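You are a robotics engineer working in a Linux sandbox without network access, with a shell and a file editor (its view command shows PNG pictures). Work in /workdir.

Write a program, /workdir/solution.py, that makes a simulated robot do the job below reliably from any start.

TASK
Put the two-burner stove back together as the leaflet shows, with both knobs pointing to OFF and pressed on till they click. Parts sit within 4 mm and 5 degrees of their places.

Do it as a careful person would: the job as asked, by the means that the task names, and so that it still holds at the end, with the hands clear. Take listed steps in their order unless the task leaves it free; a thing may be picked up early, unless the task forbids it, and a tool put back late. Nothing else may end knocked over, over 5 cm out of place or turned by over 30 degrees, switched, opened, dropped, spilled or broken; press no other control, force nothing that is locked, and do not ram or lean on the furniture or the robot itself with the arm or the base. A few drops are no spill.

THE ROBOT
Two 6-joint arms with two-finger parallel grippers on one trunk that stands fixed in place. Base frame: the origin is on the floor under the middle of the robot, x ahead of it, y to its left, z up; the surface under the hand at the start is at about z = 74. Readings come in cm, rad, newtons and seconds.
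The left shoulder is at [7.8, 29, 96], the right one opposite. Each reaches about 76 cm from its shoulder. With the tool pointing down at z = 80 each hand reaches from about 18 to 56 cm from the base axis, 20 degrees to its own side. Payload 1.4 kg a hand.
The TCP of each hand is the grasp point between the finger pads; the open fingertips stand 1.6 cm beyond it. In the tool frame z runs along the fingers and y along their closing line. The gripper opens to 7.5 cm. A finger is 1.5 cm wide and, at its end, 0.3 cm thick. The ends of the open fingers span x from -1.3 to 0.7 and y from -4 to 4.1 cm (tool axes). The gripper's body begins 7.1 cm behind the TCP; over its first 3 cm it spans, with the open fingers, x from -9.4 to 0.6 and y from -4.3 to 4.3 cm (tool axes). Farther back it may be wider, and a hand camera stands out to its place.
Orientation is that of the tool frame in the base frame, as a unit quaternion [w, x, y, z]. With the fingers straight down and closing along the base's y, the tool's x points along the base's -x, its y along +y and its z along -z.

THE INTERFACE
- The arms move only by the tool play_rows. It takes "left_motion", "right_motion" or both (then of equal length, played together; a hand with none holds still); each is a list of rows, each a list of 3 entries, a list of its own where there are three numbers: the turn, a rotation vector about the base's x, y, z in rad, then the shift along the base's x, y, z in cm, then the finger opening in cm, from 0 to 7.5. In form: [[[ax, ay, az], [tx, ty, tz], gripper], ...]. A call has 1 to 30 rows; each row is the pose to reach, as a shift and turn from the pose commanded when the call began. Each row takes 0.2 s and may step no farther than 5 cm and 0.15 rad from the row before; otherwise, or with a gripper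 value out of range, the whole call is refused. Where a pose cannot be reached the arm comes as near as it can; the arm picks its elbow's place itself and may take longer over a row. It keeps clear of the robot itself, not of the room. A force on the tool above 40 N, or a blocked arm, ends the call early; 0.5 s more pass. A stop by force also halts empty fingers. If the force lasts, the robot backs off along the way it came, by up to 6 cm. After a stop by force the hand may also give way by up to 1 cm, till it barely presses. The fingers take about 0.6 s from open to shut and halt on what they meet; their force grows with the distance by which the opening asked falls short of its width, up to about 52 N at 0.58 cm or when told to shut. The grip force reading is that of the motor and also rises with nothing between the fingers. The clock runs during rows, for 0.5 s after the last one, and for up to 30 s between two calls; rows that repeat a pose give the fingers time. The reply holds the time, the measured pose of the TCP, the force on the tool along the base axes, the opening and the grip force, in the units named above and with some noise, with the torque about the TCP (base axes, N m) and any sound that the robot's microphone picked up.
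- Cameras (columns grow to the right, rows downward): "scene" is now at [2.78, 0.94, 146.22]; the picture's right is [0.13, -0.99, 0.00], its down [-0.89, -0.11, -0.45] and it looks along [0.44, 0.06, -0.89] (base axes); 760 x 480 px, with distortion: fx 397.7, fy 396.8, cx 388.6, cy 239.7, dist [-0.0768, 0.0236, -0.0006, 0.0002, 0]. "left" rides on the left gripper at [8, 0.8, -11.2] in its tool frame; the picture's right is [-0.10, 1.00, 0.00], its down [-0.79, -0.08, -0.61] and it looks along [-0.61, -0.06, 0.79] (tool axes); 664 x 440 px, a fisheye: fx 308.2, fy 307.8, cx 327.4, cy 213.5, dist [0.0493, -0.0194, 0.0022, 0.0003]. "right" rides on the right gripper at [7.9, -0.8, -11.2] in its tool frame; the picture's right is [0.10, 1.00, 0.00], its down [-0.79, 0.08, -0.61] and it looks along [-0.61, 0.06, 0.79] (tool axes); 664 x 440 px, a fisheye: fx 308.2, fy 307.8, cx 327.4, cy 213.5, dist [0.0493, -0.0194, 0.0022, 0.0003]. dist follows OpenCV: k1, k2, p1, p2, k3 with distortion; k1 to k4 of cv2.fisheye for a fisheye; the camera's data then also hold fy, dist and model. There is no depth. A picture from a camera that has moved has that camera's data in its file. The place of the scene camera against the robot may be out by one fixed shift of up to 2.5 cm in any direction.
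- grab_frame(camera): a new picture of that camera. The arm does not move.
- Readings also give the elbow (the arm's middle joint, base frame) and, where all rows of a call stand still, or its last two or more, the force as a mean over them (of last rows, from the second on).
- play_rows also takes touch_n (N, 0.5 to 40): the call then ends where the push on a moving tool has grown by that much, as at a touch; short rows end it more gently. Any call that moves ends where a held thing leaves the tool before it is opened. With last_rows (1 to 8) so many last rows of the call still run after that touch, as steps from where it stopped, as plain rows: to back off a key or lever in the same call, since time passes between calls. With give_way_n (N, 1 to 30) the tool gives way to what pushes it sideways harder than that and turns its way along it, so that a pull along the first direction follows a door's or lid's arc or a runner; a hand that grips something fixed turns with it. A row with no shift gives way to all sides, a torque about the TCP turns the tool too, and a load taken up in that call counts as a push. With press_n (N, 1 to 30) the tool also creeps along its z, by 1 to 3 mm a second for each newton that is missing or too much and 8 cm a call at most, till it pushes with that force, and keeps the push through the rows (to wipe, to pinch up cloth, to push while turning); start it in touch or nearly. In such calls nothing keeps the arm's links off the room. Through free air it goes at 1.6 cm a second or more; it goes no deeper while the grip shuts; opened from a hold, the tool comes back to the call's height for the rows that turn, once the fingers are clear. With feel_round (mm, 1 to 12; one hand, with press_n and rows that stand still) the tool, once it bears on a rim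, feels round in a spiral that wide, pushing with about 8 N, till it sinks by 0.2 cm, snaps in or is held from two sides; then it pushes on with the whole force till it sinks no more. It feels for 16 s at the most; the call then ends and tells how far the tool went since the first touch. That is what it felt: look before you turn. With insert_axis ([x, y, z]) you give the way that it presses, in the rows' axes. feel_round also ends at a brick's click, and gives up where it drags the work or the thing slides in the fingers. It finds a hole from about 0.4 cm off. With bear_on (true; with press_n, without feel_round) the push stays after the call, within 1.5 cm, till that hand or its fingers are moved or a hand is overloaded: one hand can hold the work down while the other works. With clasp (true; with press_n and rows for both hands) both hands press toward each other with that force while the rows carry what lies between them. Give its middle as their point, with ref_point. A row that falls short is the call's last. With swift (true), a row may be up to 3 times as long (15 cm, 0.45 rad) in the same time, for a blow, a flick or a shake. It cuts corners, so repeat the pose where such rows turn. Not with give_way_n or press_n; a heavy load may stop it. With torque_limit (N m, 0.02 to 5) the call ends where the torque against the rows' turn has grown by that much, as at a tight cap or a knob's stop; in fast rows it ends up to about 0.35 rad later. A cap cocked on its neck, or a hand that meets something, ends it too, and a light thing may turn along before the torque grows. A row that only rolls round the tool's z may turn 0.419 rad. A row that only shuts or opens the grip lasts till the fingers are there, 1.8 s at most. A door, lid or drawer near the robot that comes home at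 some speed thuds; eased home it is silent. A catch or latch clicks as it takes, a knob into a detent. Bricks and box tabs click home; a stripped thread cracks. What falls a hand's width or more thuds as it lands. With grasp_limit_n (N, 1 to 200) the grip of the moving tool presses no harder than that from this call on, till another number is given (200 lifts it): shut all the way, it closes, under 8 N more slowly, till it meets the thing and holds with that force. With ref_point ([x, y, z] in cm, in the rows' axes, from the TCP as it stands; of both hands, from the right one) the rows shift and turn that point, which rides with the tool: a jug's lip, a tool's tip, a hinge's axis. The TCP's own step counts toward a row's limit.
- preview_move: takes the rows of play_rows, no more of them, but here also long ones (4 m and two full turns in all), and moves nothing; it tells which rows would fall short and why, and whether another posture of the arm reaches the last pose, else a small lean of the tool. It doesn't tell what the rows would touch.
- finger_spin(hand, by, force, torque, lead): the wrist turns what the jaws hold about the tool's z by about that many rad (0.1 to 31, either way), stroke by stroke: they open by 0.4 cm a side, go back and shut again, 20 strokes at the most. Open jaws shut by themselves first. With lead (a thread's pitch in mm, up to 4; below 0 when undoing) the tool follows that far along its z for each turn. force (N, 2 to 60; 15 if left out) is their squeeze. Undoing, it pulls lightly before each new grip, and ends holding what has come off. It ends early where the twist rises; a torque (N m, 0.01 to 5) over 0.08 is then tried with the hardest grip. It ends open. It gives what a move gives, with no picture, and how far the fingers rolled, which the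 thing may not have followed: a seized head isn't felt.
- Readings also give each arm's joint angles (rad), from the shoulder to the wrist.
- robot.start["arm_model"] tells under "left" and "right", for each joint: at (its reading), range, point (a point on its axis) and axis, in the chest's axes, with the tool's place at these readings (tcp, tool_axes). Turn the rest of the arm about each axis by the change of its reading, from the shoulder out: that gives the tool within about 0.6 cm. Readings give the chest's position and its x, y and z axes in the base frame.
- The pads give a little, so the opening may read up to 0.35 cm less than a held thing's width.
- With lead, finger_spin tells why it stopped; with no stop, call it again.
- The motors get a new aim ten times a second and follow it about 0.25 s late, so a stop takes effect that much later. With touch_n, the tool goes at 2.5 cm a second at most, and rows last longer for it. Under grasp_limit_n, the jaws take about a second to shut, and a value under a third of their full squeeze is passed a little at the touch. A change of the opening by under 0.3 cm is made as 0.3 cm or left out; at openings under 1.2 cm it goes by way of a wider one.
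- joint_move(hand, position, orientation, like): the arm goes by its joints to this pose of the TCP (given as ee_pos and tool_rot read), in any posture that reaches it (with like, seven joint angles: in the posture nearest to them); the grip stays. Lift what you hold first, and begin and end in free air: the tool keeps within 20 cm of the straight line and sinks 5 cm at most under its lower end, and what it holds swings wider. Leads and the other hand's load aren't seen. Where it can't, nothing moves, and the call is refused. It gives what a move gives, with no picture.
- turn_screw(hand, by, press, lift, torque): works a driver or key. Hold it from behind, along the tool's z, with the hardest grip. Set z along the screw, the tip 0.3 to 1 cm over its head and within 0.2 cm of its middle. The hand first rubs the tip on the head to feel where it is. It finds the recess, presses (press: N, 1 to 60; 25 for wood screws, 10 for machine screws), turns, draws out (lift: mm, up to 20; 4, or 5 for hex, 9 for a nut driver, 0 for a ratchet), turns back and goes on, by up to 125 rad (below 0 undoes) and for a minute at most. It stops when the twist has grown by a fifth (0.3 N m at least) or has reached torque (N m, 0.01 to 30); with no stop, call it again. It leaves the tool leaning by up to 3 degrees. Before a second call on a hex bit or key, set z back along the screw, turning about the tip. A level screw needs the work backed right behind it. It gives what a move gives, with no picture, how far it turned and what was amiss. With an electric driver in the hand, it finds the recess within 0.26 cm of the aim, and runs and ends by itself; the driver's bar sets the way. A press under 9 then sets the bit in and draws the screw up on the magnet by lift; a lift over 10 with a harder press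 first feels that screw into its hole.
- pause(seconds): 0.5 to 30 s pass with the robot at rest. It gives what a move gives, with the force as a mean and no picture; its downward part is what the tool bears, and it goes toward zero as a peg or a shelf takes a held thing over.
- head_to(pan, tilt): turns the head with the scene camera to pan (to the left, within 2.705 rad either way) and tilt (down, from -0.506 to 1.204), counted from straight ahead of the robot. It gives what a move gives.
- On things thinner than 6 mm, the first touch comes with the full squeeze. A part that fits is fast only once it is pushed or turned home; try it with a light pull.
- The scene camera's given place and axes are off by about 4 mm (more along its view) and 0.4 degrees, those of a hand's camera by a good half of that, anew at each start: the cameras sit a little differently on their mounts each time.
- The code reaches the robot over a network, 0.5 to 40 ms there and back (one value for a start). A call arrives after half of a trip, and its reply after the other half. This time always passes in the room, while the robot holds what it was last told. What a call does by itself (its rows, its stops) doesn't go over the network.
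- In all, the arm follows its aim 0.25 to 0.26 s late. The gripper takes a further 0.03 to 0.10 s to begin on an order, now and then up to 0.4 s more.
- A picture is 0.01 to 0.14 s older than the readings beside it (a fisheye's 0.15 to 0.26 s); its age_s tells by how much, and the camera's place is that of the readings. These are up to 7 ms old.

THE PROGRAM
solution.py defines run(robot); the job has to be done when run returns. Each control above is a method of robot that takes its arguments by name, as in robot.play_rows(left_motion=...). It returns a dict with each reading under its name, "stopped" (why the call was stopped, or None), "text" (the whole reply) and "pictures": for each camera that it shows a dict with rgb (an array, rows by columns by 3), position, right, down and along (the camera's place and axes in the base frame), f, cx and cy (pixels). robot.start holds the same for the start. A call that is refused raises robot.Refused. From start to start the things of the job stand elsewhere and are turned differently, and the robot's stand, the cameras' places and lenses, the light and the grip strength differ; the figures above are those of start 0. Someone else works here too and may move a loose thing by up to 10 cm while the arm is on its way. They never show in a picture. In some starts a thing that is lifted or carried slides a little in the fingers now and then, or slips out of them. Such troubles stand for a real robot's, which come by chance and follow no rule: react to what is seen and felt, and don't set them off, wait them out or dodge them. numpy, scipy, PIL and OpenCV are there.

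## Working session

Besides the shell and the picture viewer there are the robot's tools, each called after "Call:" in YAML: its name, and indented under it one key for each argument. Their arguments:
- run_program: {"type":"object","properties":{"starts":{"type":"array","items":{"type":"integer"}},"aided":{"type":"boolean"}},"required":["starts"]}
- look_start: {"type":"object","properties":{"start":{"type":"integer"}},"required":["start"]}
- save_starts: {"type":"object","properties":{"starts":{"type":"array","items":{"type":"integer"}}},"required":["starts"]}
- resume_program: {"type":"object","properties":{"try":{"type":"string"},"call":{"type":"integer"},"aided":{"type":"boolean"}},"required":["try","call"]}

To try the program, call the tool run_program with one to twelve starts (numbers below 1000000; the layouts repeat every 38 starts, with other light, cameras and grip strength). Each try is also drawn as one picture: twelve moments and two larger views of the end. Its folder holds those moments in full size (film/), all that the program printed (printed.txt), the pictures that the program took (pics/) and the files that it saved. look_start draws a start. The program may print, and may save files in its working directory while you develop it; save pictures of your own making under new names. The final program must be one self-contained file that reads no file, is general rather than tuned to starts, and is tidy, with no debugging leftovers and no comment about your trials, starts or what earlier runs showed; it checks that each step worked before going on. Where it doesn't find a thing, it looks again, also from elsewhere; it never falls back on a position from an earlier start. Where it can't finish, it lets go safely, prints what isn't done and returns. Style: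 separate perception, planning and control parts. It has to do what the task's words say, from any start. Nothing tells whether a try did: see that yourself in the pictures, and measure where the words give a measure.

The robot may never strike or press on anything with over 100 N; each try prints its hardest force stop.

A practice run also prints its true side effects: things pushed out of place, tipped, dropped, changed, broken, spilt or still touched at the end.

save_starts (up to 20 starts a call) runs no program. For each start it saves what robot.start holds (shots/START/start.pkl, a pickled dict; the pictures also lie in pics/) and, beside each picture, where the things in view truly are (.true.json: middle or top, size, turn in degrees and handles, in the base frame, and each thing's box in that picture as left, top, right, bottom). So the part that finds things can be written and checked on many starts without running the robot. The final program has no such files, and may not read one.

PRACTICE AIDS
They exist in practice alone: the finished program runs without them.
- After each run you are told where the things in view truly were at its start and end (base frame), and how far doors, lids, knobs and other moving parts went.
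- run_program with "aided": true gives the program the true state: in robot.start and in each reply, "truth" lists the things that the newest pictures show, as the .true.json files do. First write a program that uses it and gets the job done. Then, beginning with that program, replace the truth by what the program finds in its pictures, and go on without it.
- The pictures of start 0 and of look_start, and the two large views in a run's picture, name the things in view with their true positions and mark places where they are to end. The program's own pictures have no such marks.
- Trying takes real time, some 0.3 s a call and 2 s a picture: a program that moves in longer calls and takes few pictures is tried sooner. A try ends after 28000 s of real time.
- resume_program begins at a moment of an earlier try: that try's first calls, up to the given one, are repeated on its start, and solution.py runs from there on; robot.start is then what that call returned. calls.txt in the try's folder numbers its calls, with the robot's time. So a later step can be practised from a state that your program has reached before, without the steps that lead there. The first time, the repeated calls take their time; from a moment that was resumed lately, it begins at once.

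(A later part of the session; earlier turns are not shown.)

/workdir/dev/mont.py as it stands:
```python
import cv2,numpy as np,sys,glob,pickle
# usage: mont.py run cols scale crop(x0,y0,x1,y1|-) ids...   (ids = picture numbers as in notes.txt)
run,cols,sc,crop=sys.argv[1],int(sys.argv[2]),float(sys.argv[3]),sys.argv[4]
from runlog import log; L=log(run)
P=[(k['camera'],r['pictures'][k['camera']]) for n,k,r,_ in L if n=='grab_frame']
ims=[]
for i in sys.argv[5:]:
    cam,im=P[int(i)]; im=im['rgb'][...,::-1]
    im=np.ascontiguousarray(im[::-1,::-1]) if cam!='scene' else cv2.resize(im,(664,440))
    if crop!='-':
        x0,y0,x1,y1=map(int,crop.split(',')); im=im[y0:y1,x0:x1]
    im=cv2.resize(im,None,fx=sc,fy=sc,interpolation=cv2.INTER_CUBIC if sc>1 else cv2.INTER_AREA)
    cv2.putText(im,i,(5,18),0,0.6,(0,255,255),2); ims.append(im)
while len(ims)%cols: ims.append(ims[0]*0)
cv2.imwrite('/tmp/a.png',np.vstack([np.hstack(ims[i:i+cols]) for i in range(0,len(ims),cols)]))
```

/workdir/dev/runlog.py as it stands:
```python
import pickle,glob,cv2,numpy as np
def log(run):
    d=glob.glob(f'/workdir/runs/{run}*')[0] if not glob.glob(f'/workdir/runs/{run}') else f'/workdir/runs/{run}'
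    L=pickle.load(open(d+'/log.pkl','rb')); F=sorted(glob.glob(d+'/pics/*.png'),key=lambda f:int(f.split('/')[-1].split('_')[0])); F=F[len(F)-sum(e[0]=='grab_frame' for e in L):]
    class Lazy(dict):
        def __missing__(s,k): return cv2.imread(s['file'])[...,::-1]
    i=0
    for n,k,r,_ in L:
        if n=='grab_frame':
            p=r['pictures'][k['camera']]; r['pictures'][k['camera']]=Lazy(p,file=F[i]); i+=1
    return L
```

```bash
cd /workdir/dev; cat src/4_plan.py
```

```text
# ======================================================================================
# Planning: grasps, routes and paths
# ======================================================================================

TILTS = np.array([0, 8, 15, 21, 27, 32, 36, 40, 44, 48, 52, -12, -24]) * DEG
HAND_CAMERA = (8, 0, -11.2)
WRIST_MOTOR = np.vstack([circle(length, 3.4, step=1.2)[:, :3] for length in (3, 5, 7, 9.4)])
LOOK_HEIGHT = 6.0
DETOUR = 4.0                # the cost of one more leg in a route
# Poses in the air, on its edge, in which one hand offers an overturned part to the other.
MEETINGS = [pose((38, 0, 100), turn(-UP * sign * 12 * DEG) @ turn(-AHEAD * sign * 90 * DEG)) for sign in SIDE.values()]


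@dataclass(eq=False)
class Grasp:
    tool: np.ndarray            # the tool's pose in the part's frame
    width: float                # between the pads while they hold
    opening: float              # on the way in and out
    way_out: np.ndarray         # a shift, in the part's frame, that takes the open fingers clear
    cost: float
    play: tuple                 # how far the part may turn (degrees) and shift in the fingers, in the tool's axes
    exact: bool = True          # whether the part can be seated from this grasp
    shove: float = 0.0          # how far the fingers push the part ahead on their way in

    def doubt(self, tool):
        axes = np.kron(np.eye(2), tool[:3, :3]) * np.multiply(self.play, [DEG] * 3 + [1] * 3)
        return axes @ axes.T

    @property
    def entry(self):
        """The tool's pose as the fingers begin to shut, in the frame of the part as it lay."""
        return pose(AHEAD * self.shove) @ self.tool

    @property
    def clear(self):
        return pose(self.way_out) @ self.tool

    @property
    def lift(self):
        """How far the lower finger raises the part as it shuts."""
        return self.tool[:3, 1] * np.sign(np.round(self.tool[2, 1], 3)) * (self.opening - self.width) / 2

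    @property
    def held(self):
        """The part's pose in the tool's frame once the fingers are shut."""
        return inv(self.tool) @ pose(self.lift)

    def run_up(self, frame):
        """The shift from which the fingers come up to a part that stands at frame."""
        return frame[:3, :3] @ self.way_out * 0.5

    def holds(self, width):
        return -min(0.6, self.width / 2) < width - self.width < 0.6


def pinch(shape, point, tip_height, yaw, width, opening, tilt):
    """From above: the pads meet at a point, with the fingers' lowest corner at tip_height."""
    rotation = tool_rotation(yaw, tilt)
    depth = (point[2] - tip_height - Fingers.NEAR * abs(np.sin(tilt))) / np.cos(tilt)
    return Grasp(pose(point - rotation[:, 2] * (Fingers.TIP - depth), rotation), width, opening,
                 UP * (shape.height - tip_height + 0.9), (tilt / (25 * DEG)) ** 2 + (tilt < 0),
                 (2, 5, 2, 0.3, 0.15, 0.3), tilt < 38 * DEG)


def across_band(shape, height, tip_height):
    """The terms of a pinch across a round part's whole width."""
    return (0, 0, height), tip_height, 0, 2 * shape.radius, min(2 * shape.radius + 1.6, 7.5)


def aslant(lower_tip, slant, roll, opening):
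    """The tool's pose with one finger over the other, both slanting toward the part's middle."""
    rotation, upward = tool_rotation(0, slant, roll), np.array([np.cos(slant), 0, np.sin(slant)])
    return pose(lower_tip + upward * opening / 2 - rotation[:, 2] * Fingers.TIP, rotation)


def rim_pinch(roll):
    """One finger under a drip pan's rim and the other over it."""
    tool = aslant((-6.15, 0, 0.35), 56 * DEG, roll, 1.5)
    return Grasp(tool, 0.4, 1.5, np.array([-2.4, 0, 1.15]), 0, (5, 3, 3, 0.25, 0.2, 0.25))


def wall_pinch(shape, roll, slant, shove):
    """One finger under a socket's band and the other in its recess; this reaches farthest."""
    width = (shape.radius - shape.recess_radius) * np.cos(slant) + (shape.height - shape.band_bottom) * np.sin(slant)
    lower_tip = (0.35 * np.tan(slant) - 0.2 - shape.radius, 0, shape.band_bottom - 0.35)
    way_out = np.array([-2.0, 0, (2.0 + shove) / np.tan(slant + 9 * DEG)])
    return Grasp(aslant(lower_tip, slant, roll, width + 0.8), width, width + 0.8, way_out,
                 7 * slant + 1.5 * shove, (8, 4, 4, 0.3, 0.25, 0.3), False, shove)


def touches_for(shape):
    """Ways to set the fingertips on top of a small round part, to slide it."""
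    top = shape.recess_floor if isinstance(shape, Socket) else shape.height
    return [pinch(shape, (Fingers.NEAR, 0, top), top, 0, 1.3, 1.3, tilt) for tilt in TILTS[:5]]


def grasps_for(shape):
    rolls = (np.pi / 2, -np.pi / 2)
    if shape is PAN:
        return [rim_pinch(roll) for roll in rolls]
    if shape is SUPPORT:
        ways = [((-4.1, 0, 4.75), 3.9, 0, 0.45, 2.5)]
    elif shape is KNOB:
        ways = [((0, 0, 1.6), 0.95, yaw, 1.06, 2.8) for yaw in (0, np.pi)]
    elif isinstance(shape, Overturned):
        ways = [across_band(shape, shape.band_top / 2, 0.12)]
    else:
        ways = [across_band(shape, (shape.band_bottom + shape.height) / 2 - 0.1, shape.band_bottom - 0.2)]
    grasps = [pinch(shape, *way, tilt) for way, tilt in product(ways, TILTS)]
    if isinstance(shape, Socket):
        grasps += [wall_pinch(shape, *way) for way in product(rolls, (45 * DEG, 54 * DEG), (0, 0.8, 1.5, 2.2))]
    return grasps


@cache
def gripper_points(opening, least_opening):
    """Points round the gripper, the wrist, the camera and the room that the fingers sweep, in the tool's frame."""
    depth, thickness = np.array(Fingers.THICKNESS + ((-7.0, 2.45),))[::-1].T
    points = [(x, sign * y, z)
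              for z in (*np.arange(Fingers.TIP, -1.1, -0.45), -1.7, -2.4, -3.1, -3.8, -5.4, -7.0)
              for x in np.linspace(Fingers.NEAR, Fingers.FAR - Fingers.FLARE * (Fingers.TIP - z), 3)
              for y in np.linspace(least_opening / 2, opening / 2 + np.interp(z, depth, thickness), 3)
              for sign in (1, -1)]
    points += product(np.linspace(-9.4, 0.6, 5), np.linspace(-4.3, 4.3, 5), (-7.1, -10.1))
    points += [point for z in (-13, -16.5, -20) for point in circle(z, 4, centre=(-HAND_OFFSET, 0), step=3)[:, :3]]
    points += [(x, y, z) for y in (-2.4, 0, 2.4)
               for x, z in ((10.1, -11.5), (9.2, -10.3), (8.3, -9.1), (5.9, -10.9), (7.7, -13.3), (3.5, -13.5))]
    return np.array(points)


def motor_points(hand, tool):
    """Points round the motor that stands out from the far side of the wrist, in the room."""
    _, axes, points = solve_arm(hand, tool)
    return carried(pose(points[4], np.c_[axes[1], np.cross(axes[4], axes[1]), axes[4]]), WRIST_MOTOR)


def underside_points(shape):
    reach = shape.radius * (1.42 if shape is SUPPORT else 1)
    return np.vstack([circle(0, reach * share, step=2)[:, :3] for share in (1, 0.6, 0.2)])


def clearance(points, obstacles):
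    """About the least distance from points to any obstacle; negative if one lies inside."""
    least, middle = np.inf, points.mean(0)
    for shape, frame in obstacles:
        if norm((frame[:3, 3] - middle)[:2]) < 1.5 * shape.radius + 22:
            local = carried(inv(frame), points)
            least = min(least, min(solid.distance(local).min() for solid in shape.solids))
    return least


def blocks_view(shape, frame, point, eye, margin):
    point, eye = carried(inv(frame), [point, eye])
    return shape.solids[0].hides(point[None], eye, margin)[0]


def yaw_choices(shape, frame):
    """The poses that a part may be taken to have because it looks the same in each."""
    step = shape.period or 15 * DEG
    return [frame @ upright((0, 0, 0), yaw) for yaw in np.arange(0, 2 * np.pi - 0.01, step)]


@dataclass
class Leg:
    """One move: a hand takes the part as it lies at source and brings it to target."""
    hand: str
    grasp: Grasp
    source: np.ndarray
    target: np.ndarray
    cost: float
    final: bool = False         # whether target is the part's seat
    sliding: bool = False       # whether the part is slid, not carried
    handing_over: bool = False  # whether the other hand takes the part at target
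    tolerance: float = 1.0      # how far from source the part may turn out to lie


def cheapest(legs):
    return min(legs, key=lambda leg: leg.cost)


class Planner:
    def __init__(self, world, calibrations):
        self.world, self.calibrations = world, calibrations
        self.shunned = []       # (hand, tool pose) where something went wrong
        self.leeway = 0.0       # how much of the usual margins the newest plan gives up

    def obstacles(self, hand, without=None):
        return (self.world.things(without) + list(self.world.fixtures.values())
                + [(TRUNK, self.calibrations[hand].base), (WALL, pose(self.world.stove[:3, 3]))])

    def shun(self, leg):
        self.shunned += [(leg.hand, frame @ leg.grasp.tool) for frame in (leg.source, leg.target)]

    def reach_cost(self, hand, tool, leeway=0.0):
        """Rises as the arm nears a joint's limit or twists its wrist; infinite out of reach."""
        angles = solve_arm(hand, self.calibrations[hand].reading_for(tool))[0]
        room = np.minimum(angles - JOINT_LOW, JOINT_HIGH - angles)
        if room.min() < max(0.14 - 0.12 * (self.leeway + leeway), 0.01):
            return np.inf
        return 0.25 * angles[5] ** 2 + ((np.maximum(0.5 - room, 0) / 0.3) ** 2).sum()

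    def crowding_cost(self, hand, part, grasp, frame, tool, leeway=0.0):
        """Rises as the gripper nears other things while it is at a part; infinite if it meets one or can't see."""
        points, obstacles = gripper_points(grasp.opening, grasp.width), self.obstacles(hand, part)
        placed, eye, slack = carried(tool, points), carried(tool, HAND_CAMERA), 0.25 * (self.leeway + leeway)
        beneath = [shape not in (STOVE, PAN, TRAY) and apart(place, frame) < 1 for shape, place in obstacles]
        heights = placed[:, 2] - min(self.world.floor_at(frame[:3, 3]), frame[2, 3])
        withdrawn = tool @ inv(grasp.tool) @ grasp.clear
        swept = np.vstack([placed, carried(withdrawn, points[points[:, 2] < -7]),
                           motor_points(hand, tool), motor_points(hand, withdrawn)])
        room = min(clearance(swept, [thing for thing, below in zip(obstacles, beneath) if not below]),
                   heights[points[:, 2] < -7].min() - 0.3)
        if (min(room - 0.1, heights.min() + 0.1, clearance(placed, compress(obstacles, beneath))) < -slack
                or blocks_view(TRUNK, self.calibrations[hand].base, frame[:3, 3], eye + 5 * UP, 1.5 - slack)
                or blocks_view(STOVE, self.world.stove, frame[:3, 3] + UP, eye + 2 * UP, -slack)):
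            return np.inf
        return (max(1.0 - room, 0) / 0.5) ** 2

    def best_stance(self, hand, part, grasp, frame, taking):
        """The cheapest way to hold a part that stands at frame with this grasp, as (cost, part's pose)."""
        grip, best = grasp.entry if taking else grasp.tool, (np.inf, None)
        options = [(self.reach_cost(hand, choice @ grip), choice) for choice in yaw_choices(part.shape, frame)]
        for cost, choice in sorted(options, key=lambda option: option[0]):
            if cost >= best[0]:
                break
            tool = choice @ grip
            cost += self.crowding_cost(hand, part, grasp, frame, tool)
            cost += min(self.reach_cost(hand, raised(tool, 3)) / 4, 3)
            cost += sum(2.0 for other, before in self.shunned
                        if other == hand and norm(gap(before, tool) / np.repeat([0.3, 3], 3)) < 1)
            best = min(best, (cost, choice), key=lambda option: option[0])
        return best

    def best_leg(self, part, grasps, source, target, final, stances):
        def stance(hand, grasp, frame, taking):
            key = hand, grasp, frame.tobytes(), taking
            if key not in stances:
                stances[key] = self.best_stance(hand, part, grasp, frame, taking)
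            return stances[key]
        best = Leg(None, None, None, None, np.inf, final)
        for hand, grasp in product(SIDE, grasps):
            if grasp.cost < best.cost and (grasp.exact or not final):
                taking, start = stance(hand, grasp, source, True)
                if grasp.cost + taking < best.cost:
                    setting, end = stance(hand, grasp, target, False)
                    if grasp.cost + taking + setting < best.cost:
                        best = Leg(hand, grasp, start, end, grasp.cost + taking + setting, final)
        return best

    def resting_places(self, part):
        """Free places on the stove's top where a part can be set down and taken anew."""
        spots = [(-2, 0), (4, 0), (-9, 12), (-9, -12), (-9, 18), (-9, -18)]
        places = [self.world.stove @ upright((x, y, 0), yaw) for x, y in spots
                  for yaw in (np.arange(4) * np.pi / 2 if part.shape is KNOB else [0])]
        return [place for place in places
                if clearance(carried(raised(place, 0.5), underside_points(part.shape)), self.world.things(part)) > 0.4]

    def best_route(self, part, source):
        """The cheapest way to carry a part from source to its seat, as (cost, first leg)."""
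        grasps, stances, goal = grasps_for(part.shape), {}, self.world.stove @ self.world.place_for(part)
        if isinstance(part.shape, Overturned):
            best = cheapest(self.best_leg(part, grasps, source, place, False, stances) for place in MEETINGS)
            return best.cost, replace(best, handing_over=True)
        best = self.best_leg(part, grasps, source, goal, True, stances)
        total = best.cost
        for place in self.resting_places(part) if total > DETOUR else []:
            first = self.best_leg(part, grasps, source, place, False, stances)
            if first.cost + DETOUR < total:
                cost = first.cost + DETOUR + self.best_leg(part, grasps, place, goal, True, stances).cost
                if cost < total:
                    best, total = first, cost
        return total, best

    def taking_over(self, hand, part, offered):
        """How a hand takes an overturned part from the other hand and stands it on the stove; None if it can't."""
        shape = OTHER_WAY_UP[part.shape]
        grasp = pinch(shape, *across_band(shape, shape.band_bottom, 0), 0)
        grasp.opening = 7.5
        sources = [offered @ upright(UP * shape.height, yaw) @ pose(rotation=turn(AHEAD * np.pi))
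                   for yaw in (np.pi / 2, -np.pi / 2)]
        source = min(sources, key=lambda frame: self.reach_cost(hand, frame @ grasp.tool, leeway=1))
        cost, target = min((self.best_stance(hand, part, grasp, place, False) for place in self.resting_places(part)),
                           key=lambda option: option[0], default=(np.inf, None))
        return Leg(hand, grasp, source, target, cost) if cost < np.inf else None

    def best_slide(self, part):
        """The cheapest way to slide a hemmed-in part toward where there is most room."""
        shifts = [pose(turn(UP * heading) @ (3 * AHEAD)) for heading in np.arange(0, 360, 20) * DEG]
        rim = carried(part.pose, circle(0.5, part.shape.radius)[:, :3])
        shift = max(shifts, key=lambda shift: clearance(carried(shift, rim), self.obstacles(part.side, part)))
        best = Leg(None, None, None, None, np.inf)
        for hand, touch in product(SIDE, touches_for(part.shape)):
            cost, source = self.best_stance(hand, part, touch, part.pose, True)
            if cost < best.cost:
                target = shift @ source
                end = target @ touch.tool
                cost += touch.cost + self.reach_cost(hand, end) + self.crowding_cost(hand, part, touch, target, end)
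                best = cheapest([best, Leg(hand, touch, source, target, cost, sliding=True)])
        return best

    def next_leg(self, part):
        """The first move of the cheapest route to the part's seat, or None if there is no route."""
        for leeway in (0.0, 0.6, 1.2):
            self.leeway = leeway
            total, best = self.best_route(part, part.pose)
            if total > DETOUR and part.shape in OTHER_WAY_UP:
                slide = self.best_slide(part)
                if slide.cost + DETOUR < total and slide.cost + DETOUR + self.best_route(part, slide.target)[0] < total:
                    return slide
            if total < np.inf:
                return best
        return None

    def still_suits(self, leg, part):
        """Whether a leg can take its part from where a closer look has shown it."""
        step, grasp = gap(leg.source, part.pose), leg.grasp
        entry, run_up = part.pose @ grasp.entry, pose(grasp.run_up(part.pose)) @ part.pose @ grasp.clear
        return (norm(step[3:5]) < leg.tolerance and abs(step[5]) < 0.5 + leg.tolerance
                and norm(step[:2]) < 7 * DEG and abs(step[2]) < 15 * DEG
                and all(self.reach_cost(leg.hand, tool, leeway=1) < np.inf for tool in (entry, run_up))
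                and self.crowding_cost(leg.hand, part, grasp, part.pose, entry, leeway=1) < np.inf)

    def can_finish(self, leg, part, held):
        """Whether a leg can bring its part to the target while it sits in the fingers as it does."""
        if not leg.final or norm(gap(leg.grasp.held, held)[:3]) < 7 * DEG:
            return True
        hand, tool = leg.hand, leg.target @ inv(held)
        return self.reach_cost(hand, tool) + self.crowding_cost(hand, part, leg.grasp, leg.target, tool) < np.inf

    def stops(self, start, end):
        """The poses that a path leads through. One onto the stove keeps off the narrow gap behind it."""
        (x, y, _), target = carried(inv(self.world.stove), [start[:3, 3], end[:3, 3]])
        if x < 7 or abs(y) < STOVE.HALF[1] or (np.abs(target[:2]) > STOVE.HALF).any():
            return [start, end]
        return [start, pose(self.world.stove[:3, 0] * (4 - x)) @ start, end]

    def path(self, hand, start, end, points):
        """Poses, as the arm reads them, from start to end and as low as is safe; None if there are none."""
        obstacles, calibration = self.obstacles(hand), self.calibrations[hand]
        stops = [calibration.reading_for(stop) for stop in self.stops(start, end)]
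        best, most_room = None, 0.0
        for height in np.arange(min(stop[2, 3] for stop in stops), 105, 1.5):
            up, across, down = arch(hand, stops, height)
            room = min(clearance(np.vstack([carried(tool, points), motor_points(hand, tool)]), obstacles)
                       for tool in map(calibration.true_pose, across))
            if room > most_room:
                best, most_room = up + across + down, room
            if room > 1.5:
                break
        return best


def arch(hand, stops, height):
    """Poses up from the first stop to a height, across by the others, and down to the last, all within reach."""
    start, end, tops = stops[0], stops[-1], [raised(tool, max(height - tool[2, 3], 0)) for tool in stops]
    up = [raised(start, rise) for rise in np.arange(2, height - start[2, 3] - 0.5, 2)]
    across = tops[:1] + [tool for first, last in zip(tops, tops[1:]) for tool in sweep(hand, first, last)[1:]]
    down = [raised(end, rise) for rise in np.arange(0, height - end[2, 3] - 0.5, 2)[::-1]]
    return [[within_reach(hand, tool) for tool in stretch] for stretch in (up, across, down or [end])]


def sweep(hand, start, end):
    """Poses from start to end along an arc round the arm's base, with the arm drawn in early and put out late."""
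    def coordinates(tool):
        swing, offset = bearing(hand, tool[:3, 3]), tool[:3, 3] - arm_base(hand)
        upended = tool[:3, :3] @ tool_rotation(0).T
        yaw = yaw_of(upended)
        return np.r_[swing, norm(offset[:2]), offset[2], wrapped(yaw - swing), turn_of(turn(-UP * yaw) @ upended)]
    first, last = coordinates(start), coordinates(end)
    count = int(max(norm(gap(start, end)[3:]) / 2.5, np.abs(last - first)[3:].max() / 0.15)) + 2
    stations, share = np.linspace(first, last, count), np.linspace(0, 1, count)
    stations[:, 1] -= 0.7 * abs(last[1] - first[1]) * share * (1 - share)
    return [pose(arm_base(hand) + (radius * np.cos(swing), radius * np.sin(swing), height),
                 turn(UP * (swing + yaw)) @ turn(lean) @ tool_rotation(0))
            for swing, radius, height, yaw, *lean in stations]
```

```bash
cd /workdir/dev; ls /workdir | head -50; cat r.sh s.sh; ls -d /workdir/*/036* 2>/dev/null | head -20
```

```text
dev
pics
runs
shots
solution.py
start0
#!/bin/bash
# r.sh run from to [exclude-regex]: notes between two call numbers
awk -v a=$2 -v b=$3 '{split(substr($1,2),x,","); if (x[1]>=a && x[1]<=b) print}' /workdir/runs/$1*/notes.txt | grep -av "survey\|in hand${4:+\|$4}" | awk '!/candidate/ || $(NF-2)>0.55' | cut -c1-120 | head -60
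#!/bin/bash
# s.sh RUN : setbacks and oddities of each try of a run
for d in /workdir/runs/$1*; do echo "## $(basename $d) $(grep -ac '== ' $d/notes.txt) legs, $(grep -a 'down' $d/notes.txt | grep -ac '  down') downs"; grep -a "SETBACK\|no route\|!!" $d/notes.txt | grep -av "snap\|as much as was asked" | cut -c1-${2:-150} | head -${3:-8}; done
/workdir/runs/036_start210
/workdir/runs/036_start214
/workdir/runs/036_start231
/workdir/runs/036_start232
/workdir/runs/036_start233
/workdir/runs/036_start234
/workdir/runs/036_start235
/workdir/runs/036_start236
/workdir/runs/036_start237
/workdir/runs/036_start238
/workdir/runs/036_start239
/workdir/runs/036_start244
```

```bash
cd /workdir/dev; grep -an "large burner cap\|SETBACK\|follow Cap\|seat " /workdir/runs/036_start233/notes.txt | cut -c1-170 | sed -n 1,140p
```

```text
11:[4,0] survey large burner cap [ 45.07 -24.32] 0.23 [ 0.23 -1.   -1.   -1.  ]
47:[60,15]   seat left drip pan [-0.12  0.04  0.03 -0.11  0.03  0.  ]
71:[89,22]   seat right drip pan [ 0.14  0.03  0.   -0.05 -0.08 -0.  ]
111:[144,34]   seat large burner cup [ 0.68  1.66 -0.   -0.02  0.01 -0.01]
138:[175,42]   seat small burner cup [ 1.07  0.93 -0.    0.05 -0.07 -0.  ]
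162:[202,49]   seat large flame ring [ 0.46  1.85  0.   -0.1   0.02  0.01]
186:[230,56]   seat small flame ring [-0.73  0.88 -0.    0.   -0.03  0.  ]
187:[230,56] == large burner cap right rest cost 1.01 tilt 0.00 w 6.20 0.00 yaws -0.01 44.05
188:[233,57]   candidate large burner cap Cap [ 44.86 -23.93  74.82] 0.82 1.00 1.26 0.00
190:[236,58]   follow Cap [-0.32  0.5  -0.    0.04  0.04 -0.03] 0.76 1.00
194:[242,59]       T large burner cap [45.0, -24.6, 77.6] 0
195:[242,59]   follow Cap [-0.3   0.58 -0.    0.06  0.04 -0.06] 0.68 0.71
197:[245,60]       T large burner cap [35.3, -4.1, 83.4] 0
198:[245,60]   follow Cap [-0.39  0.1  -0.02  0.05 -0.11  0.  ] 0.66 0.72
200:[252,61]       T large burner cap [35.2, -4.0, 80.8] 0
202:[252,61]   candidate large burner cap Cap [35.38 -3.17 80.73] 0.86 1.00 0.60 0.00
203:[252,61] == large burner cap left final cost 0.80 tilt 8.00 w 6.20 0.00 yaws -45.00 -15.95
204:[258,62]   candidate large burner cap Cap [35.55 -3.2  80.84] 0.85 1.00 0.65 0.00
206:[261,63]   follow Cap [ 0.28  0.54  0.    0.04 -0.   -0.04] 0.87 1.00
210:[267,64]   follow Cap [ 0.85  0.52  0.   -0.08  0.1  -0.07] 0.71 0.73
212:[270,65]       T large burner cap [47.6, 19.8, 90.3] 1
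213:[270,65]   follow Cap [-0.33  0.37  0.01 -0.02  0.01  0.01] 0.80 0.72
215:[273,66]       T large burner cap [47.7, 19.8, 84.7] 1
216:[273,66]   follow Cap [ 0.12  0.42 -0.   -0.03  0.01  0.01] 0.76 0.73
219:[276,67]       T large burner cap [47.6, 19.9, 83.6] 0
220:[276,67]   follow Cap [ 0.62  0.78 -0.01 -0.04  0.02  0.05] 0.50 0.73
224:[281,68]   follow Cap [ 0.22  0.59 -0.   -0.1   0.04 -0.  ] 0.50 1.00
225:[281,68]   candidate large burner cap Cap [47.8  20.66 83.46] 0.49 1.00 4.53 0.00
226:[281,68]   candidate large burner cap Cap [47.88 20.64 83.48] 0.47 0.90 1.65 0.00
227:[281,68]   candidate large burner cap Cap [47.8  20.66 83.46] 0.49 1.00 4.41 0.00
228:[281,68]   candidate large burner cap Cap [44.87 20.38 83.13] 0.22 0.65 1.74 0.00
229:[281,68]   candidate large burner cap Cap [47.86 20.64 83.49] 0.49 1.00 0.84 0.00
230:[281,68]   candidate large burner cap Cap [47.85 20.65 83.49] 0.49 1.00 0.86 0.00
231:[281,68]   candidate large burner cap Cap [47.8  20.8  84.39] 0.47 1.00 36.12 0.00
232:[281,68]   candidate large burner cap Cap [47.85 20.65 83.5 ] 0.49 1.00 0.83 0.00
233:[281,68]   candidate large burner cap Cap [47.82 20.65 83.44] 0.48 1.00 4.31 0.00
234:[281,68]   candidate large burner cap Cap [49.25 19.5  80.88] 0.55 0.32 0.91 0.00
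235:[281,68]   candidate large burner cap Cap [49.63 19.85 82.58] 0.30 0.60 0.64 0.00
236:[281,68]   candidate large burner cap Cap [57.48 34.87 81.66] 0.23 1.00 8.29 0.00
237:[284,69]   candidate large burner cap Cap [65.14 18.71 80.63] 0.49 1.00 4.96 0.00
238:[284,69]   candidate large burner cap Cap [64.03 18.96 81.29] 0.44 1.00 6.13 0.00
239:[284,69]   candidate large burner cap Cap [44.86 22.72 81.45] 0.23 0.71 2.04 0.00
240:[284,69]   candidate large burner cap Cap [45.98 21.69 79.76] 0.17 0.23 1.06 0.00
241:[284,69]   candidate large burner cap Cap [65.08 18.72 80.66] 0.49 1.00 5.22 0.00
242:[284,69]   candidate large burner cap Cap [63.75 19.35 81.55] 0.46 1.00 22.35 0.00
243:[284,69]   candidate large burner cap Cap [44.76 22.88 81.42] 0.24 0.71 6.90 0.00
244:[284,69]   candidate large burner cap Cap [46.05 21.65 79.8 ] 0.33 0.16 6.83 0.00
245:[284,69]   candidate large burner cap Cap [48.73 20.47 83.01] 0.54 0.54 2.46 0.00
246:[284,69]   candidate large burner cap Cap [65.14 18.71 80.63] 0.49 1.00 4.96 0.00
247:[284,69]   candidate large burner cap Cap [47.86 20.65 83.46] 0.47 1.00 6.36 0.00
248:[284,69]   candidate large burner cap Cap [65.79 38.54 74.95] 0.32 1.00 3.47 0.00
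249:[287,70]   candidate large burner cap Cap [50.   21.63 81.86] 0.44 0.52 1.68 0.00
250:[287,70]   candidate large burner cap Cap [62.07  5.34 81.43] 0.38 1.00 4.85 0.00
251:[287,70]   candidate large burner cap Cap [45.42 19.3  80.97] 0.24 0.43 0.70 0.00
252:[287,70]   candidate large burner cap Cap [46.14 19.72 79.9 ] 0.24 0.23 0.78 0.00
253:[287,70]   candidate large burner cap Cap [50.77 21.45 82.43] 0.50 0.80 24.25 0.00
254:[287,70]   candidate large burner cap Cap [61.46  5.56 81.42] 0.39 1.00 4.51 0.00
255:[287,70]   candidate large burner cap Cap [48.35 20.62 81.22] 0.58 0.10 8.42 0.00
256:[287,70]   candidate large burner cap Cap [48.35 20.65 80.82] 0.48 0.19 8.80 0.00
257:[287,70]   candidate large burner cap Cap [48.61 21.   83.  ] 0.48 0.59 0.61 0.00
258:[287,70]   candidate large burner cap Cap [49.66 21.49 82.13] 0.46 0.54 2.45 0.00
259:[287,70]   candidate large burner cap Cap [61.84  5.4  81.57] 0.37 1.00 5.28 0.00
260:[287,70]   candidate large burner cap Cap [48.14 20.83 83.29] 0.54 0.66 3.37 0.00
261:[290,71]   candidate large burner cap Cap [49.41 18.52 81.57] 0.43 0.54 3.81 0.00
262:[290,71]   candidate large burner cap Cap [45.52 24.19 81.44] 0.27 0.75 1.37 0.00
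263:[290,71]   candidate large burner cap Cap [45.74 23.64 80.39] 0.23 0.32 1.92 0.00
264:[290,71]   candidate large burner cap Cap [45.67 23.67 80.29] 0.24 0.32 1.29 0.00
265:[290,71]   candidate large burner cap Cap [50.86 19.14 82.2 ] 0.52 0.59 26.67 0.00
266:[290,71]   candidate large burner cap Cap [45.25 24.39 81.47] 0.29 0.76 10.72 0.00
267:[290,71]   candidate large burner cap Cap [48.25 20.39 80.81] 0.00 0.00 6.33 0.00
268:[290,71]   candidate large burner cap Cap [45.54 23.7  80.29] 0.26 0.33 8.27 0.00
269:[290,71]   candidate large burner cap Cap [48.07 20.34 83.25] 0.52 0.64 2.61 0.00
270:[290,71]   candidate large burner cap Cap [47.77 20.7  82.77] 0.41 0.40 0.78 0.00
271:[290,71]   candidate large burner cap Cap [49.23 18.76 81.81] 0.44 0.54 3.69 0.00
272:[290,71]   candidate large burner cap Cap [45.45 24.34 81.77] 0.26 0.75 1.26 0.00
297:[301,75]   candidate large burner cap Cap [ 61.06 -35.22  74.9 ] 0.37 0.70 2.46 0.00
298:[301,75]   candidate large burner cap Cap [ 60.64 -35.16  75.47] 0.37 0.74 4.35 0.00
299:[301,75]   candidate large burner cap Cap [ 60.43 -45.46  74.93] 0.35 0.73 2.93 0.00
300:[301,75]   candidate large burner cap Cap [ 59.99 -44.93  75.52] 0.35 0.77 4.55 0.00
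301:[301,75]   candidate large burner cap Cap [ 65.44 -29.93  75.42] 0.77 1.00 45.82 0.00
302:[301,75]   candidate large burner cap Cap [ 61.01 -35.33  74.96] 0.41 0.60 8.98 0.00
303:[301,75]   candidate large burner cap Cap [ 60.5  -35.17  75.67] 0.37 0.73 6.35 0.00
304:[301,75]   candidate large burner cap Cap [ 59.88 -45.09  75.69] 0.37 0.73 9.80 0.00
305:[301,75]   candidate large burner cap Cap [ 61.12 -35.22  74.82] 0.36 0.70 2.25 0.00
306:[301,75]   candidate large burner cap Cap [ 60.35 -35.14  75.87] 0.37 0.74 5.82 0.00
307:[301,75]   candidate large burner cap Cap [ 60.47 -45.51  74.88] 0.35 0.74 2.64 0.00
308:[301,75]   candidate large burner cap Cap [ 60.66 -12.52  82.79] 0.38 1.00 6.48 0.00
309:[304,76]   candidate large burner cap Cap [ 48.53 -44.39  75.89] 0.48 0.39 3.22 0.00
310:[304,76]   candidate large burner cap Cap [ 33.48 -12.35  74.99] 0.34 0.33 0.70 0.00
311:[304,76]   candidate large burner cap Cap [ 50.29 -34.66  74.95] 0.20 0.90 2.85 0.00
312:[304,76]   candidate large burner cap Cap [ 49.39 -34.69  75.63] 0.20 1.00 2.00 0.00
313:[304,76]   candidate large burner cap Cap [ 48.7  -43.59  75.84] 0.41 0.46 3.59 0.00
314:[304,76]   candidate large burner cap Cap [ 33.62 -12.34  75.07] 0.39 0.28 16.07 0.00
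315:[304,76]   candidate large burner cap Cap [ 31.95 -20.41  74.34] 0.22 1.00 15.57 0.00
316:[304,76]   candidate large burner cap Cap [ 49.37 -34.61  75.56] 0.21 1.00 6.62 0.00
317:[304,76]   candidate large burner cap Cap [ 40.28 -41.16  82.44] 0.44 0.59 5.92 0.00
318:[304,76]   candidate large burner cap Cap [ 48.1  -43.33  76.2 ] 0.43 0.43 1.54 0.00
319:[304,76]   candidate large burner cap Cap [ 43.02 -41.32  80.35] 0.39 0.63 5.73 0.00
320:[304,76]   candidate large burner cap Cap [ 47.89 -35.77  80.79] 0.33 1.00 2.73 0.00
321:[308,77]   candidate large burner cap Cap [50.48 21.08 81.76] 0.43 0.55 5.21 0.00
322:[308,77]   candidate large burner cap Cap [45.83 20.64 80.31] 0.28 0.33 1.33 0.00
323:[308,77]   candidate large burner cap Cap [43.97 -0.6  81.77] 0.30 0.70 1.14 0.00
324:[308,77]   candidate large burner cap Cap [45.92 20.61 79.8 ] 0.00 0.00 0.74 0.00
325:[308,77]   candidate large burner cap Cap [51.09 21.62 82.21] 0.54 0.67 24.71 0.00
326:[308,77]   candidate large burner cap Cap [43.79 -0.4  81.53] 0.29 0.73 8.93 0.00
327:[308,77]   candidate large burner cap Cap [46.03 20.44 80.39] 0.24 0.43 8.76 0.00
328:[308,77]   candidate large burner cap Cap [46.02 20.69 79.9 ] 0.35 0.28 4.77 0.00
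329:[308,77]   candidate large burner cap Cap [48.24 20.75 83.32] 0.56 0.74 1.35 0.00
330:[308,77]   candidate large burner cap Cap [49.98 20.8  82.15] 0.47 0.54 4.19 0.00
331:[308,77]   candidate large burner cap Cap [43.01  0.27 82.94] 0.32 0.78 2.36 0.00
332:[308,77]   candidate large burner cap Cap [43.83 -0.48 81.93] 0.30 0.71 1.38 0.00
333:[311,78]   candidate large burner cap Cap [62.25 63.47 74.98] 0.37 0.50 1.26 0.00
334:[311,78]   candidate large burner cap Cap [41.67 47.15 75.46] 0.39 0.89 10.59 0.00
335:[311,78]   candidate large burner cap Cap [52.87 61.67 74.76] 0.29 0.72 1.56 0.00
336:[311,78]   candidate large burner cap Cap [51.98 61.07 75.45] 0.30 0.73 4.55 0.00
337:[311,78]   candidate large burner cap Cap [53.93 62.23 74.55] 0.35 0.55 15.27 0.00
338:[311,78]   candidate large burner cap Cap [62.31 63.71 75.16] 0.48 0.40 7.44 0.00
339:[311,78]   candidate large burner cap Cap [41.57 47.09 75.53] 0.42 0.93 12.33 0.00
340:[311,78]   candidate large burner cap Cap [60.88 62.06 75.56] 0.44 0.74 11.51 0.00
341:[311,78]   candidate large burner cap Cap [62.3  63.46 74.98] 0.35 0.48 0.90 0.00
342:[311,78]   candidate large burner cap Cap [38.83 69.3  80.87] 0.35 1.00 2.71 0.00
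343:[311,78]   candidate large burner cap Cap [36.78 68.25 81.88] 0.36 1.00 6.52 0.00
344:[311,78]   candidate large burner cap Cap [52.95 61.75 74.68] 0.30 0.72 1.59 0.00
345:[314,79]   candidate large burner cap Cap [63.78 63.46 75.62] 0.34 0.71 7.13 0.00
346:[314,79]   candidate large burner cap Cap [64.35 64.22 74.97] 0.32 0.74 5.76 0.00
347:[314,79]   candidate large burner cap Cap [53.61 63.2  75.45] 0.29 0.74 1.66 0.00
348:[314,79]   candidate large burner cap Cap [64.06 51.89 74.78] 0.28 0.69 5.80 0.00
349:[314,79]   candidate large burner cap Cap [67.28 46.15 75.83] 0.76 1.00 44.02 0.00
350:[314,79]   candidate large burner cap Cap [63.77 63.31 75.78] 0.35 0.72 10.44 0.00
351:[314,79]   candidate large burner cap Cap [64.4  64.04 75.1 ] 0.35 0.73 10.16 0.00
352:[314,79]   candidate large burner cap Cap [63.94 51.74 74.96] 0.29 0.48 16.40 0.00
353:[314,79]   candidate large burner cap Cap [64.35 62.98 75.98] 0.34 0.74 1.86 0.00
354:[314,79]   candidate large burner cap Cap [64.35 64.24 74.96] 0.34 0.81 5.18 0.00
355:[314,79]   candidate large burner cap Cap [60.56 57.85 80.51] 0.35 1.00 6.16 0.00
356:[314,79]   candidate large burner cap Cap [53.51 62.89 75.75] 0.29 0.73 1.55 0.00
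357:[318,80]   candidate large burner cap Cap [ 59.98 -35.81  75.68] 0.33 0.83 0.53 0.00
358:[318,80]   candidate large burner cap Cap [ 60.26 -35.57  75.17] 0.32 0.82 2.61 0.00
359:[318,80]   candidate large burner cap Cap [ 63.61 -22.48  74.19] 0.26 1.00 1.00 0.00
360:[318,80]   candidate large burner cap Cap [ 60.6  -36.63  75.5 ] 0.24 0.86 3.84 0.00
361:[318,80]   candidate large burner cap Cap [ 65.6  -30.04  75.3 ] 0.76 1.00 51.79 0.00
```

```bash
cd /workdir/dev; python mont.py 036_start233 2 1.0 - 66 67 68 69; echo done
```

```text
done
```

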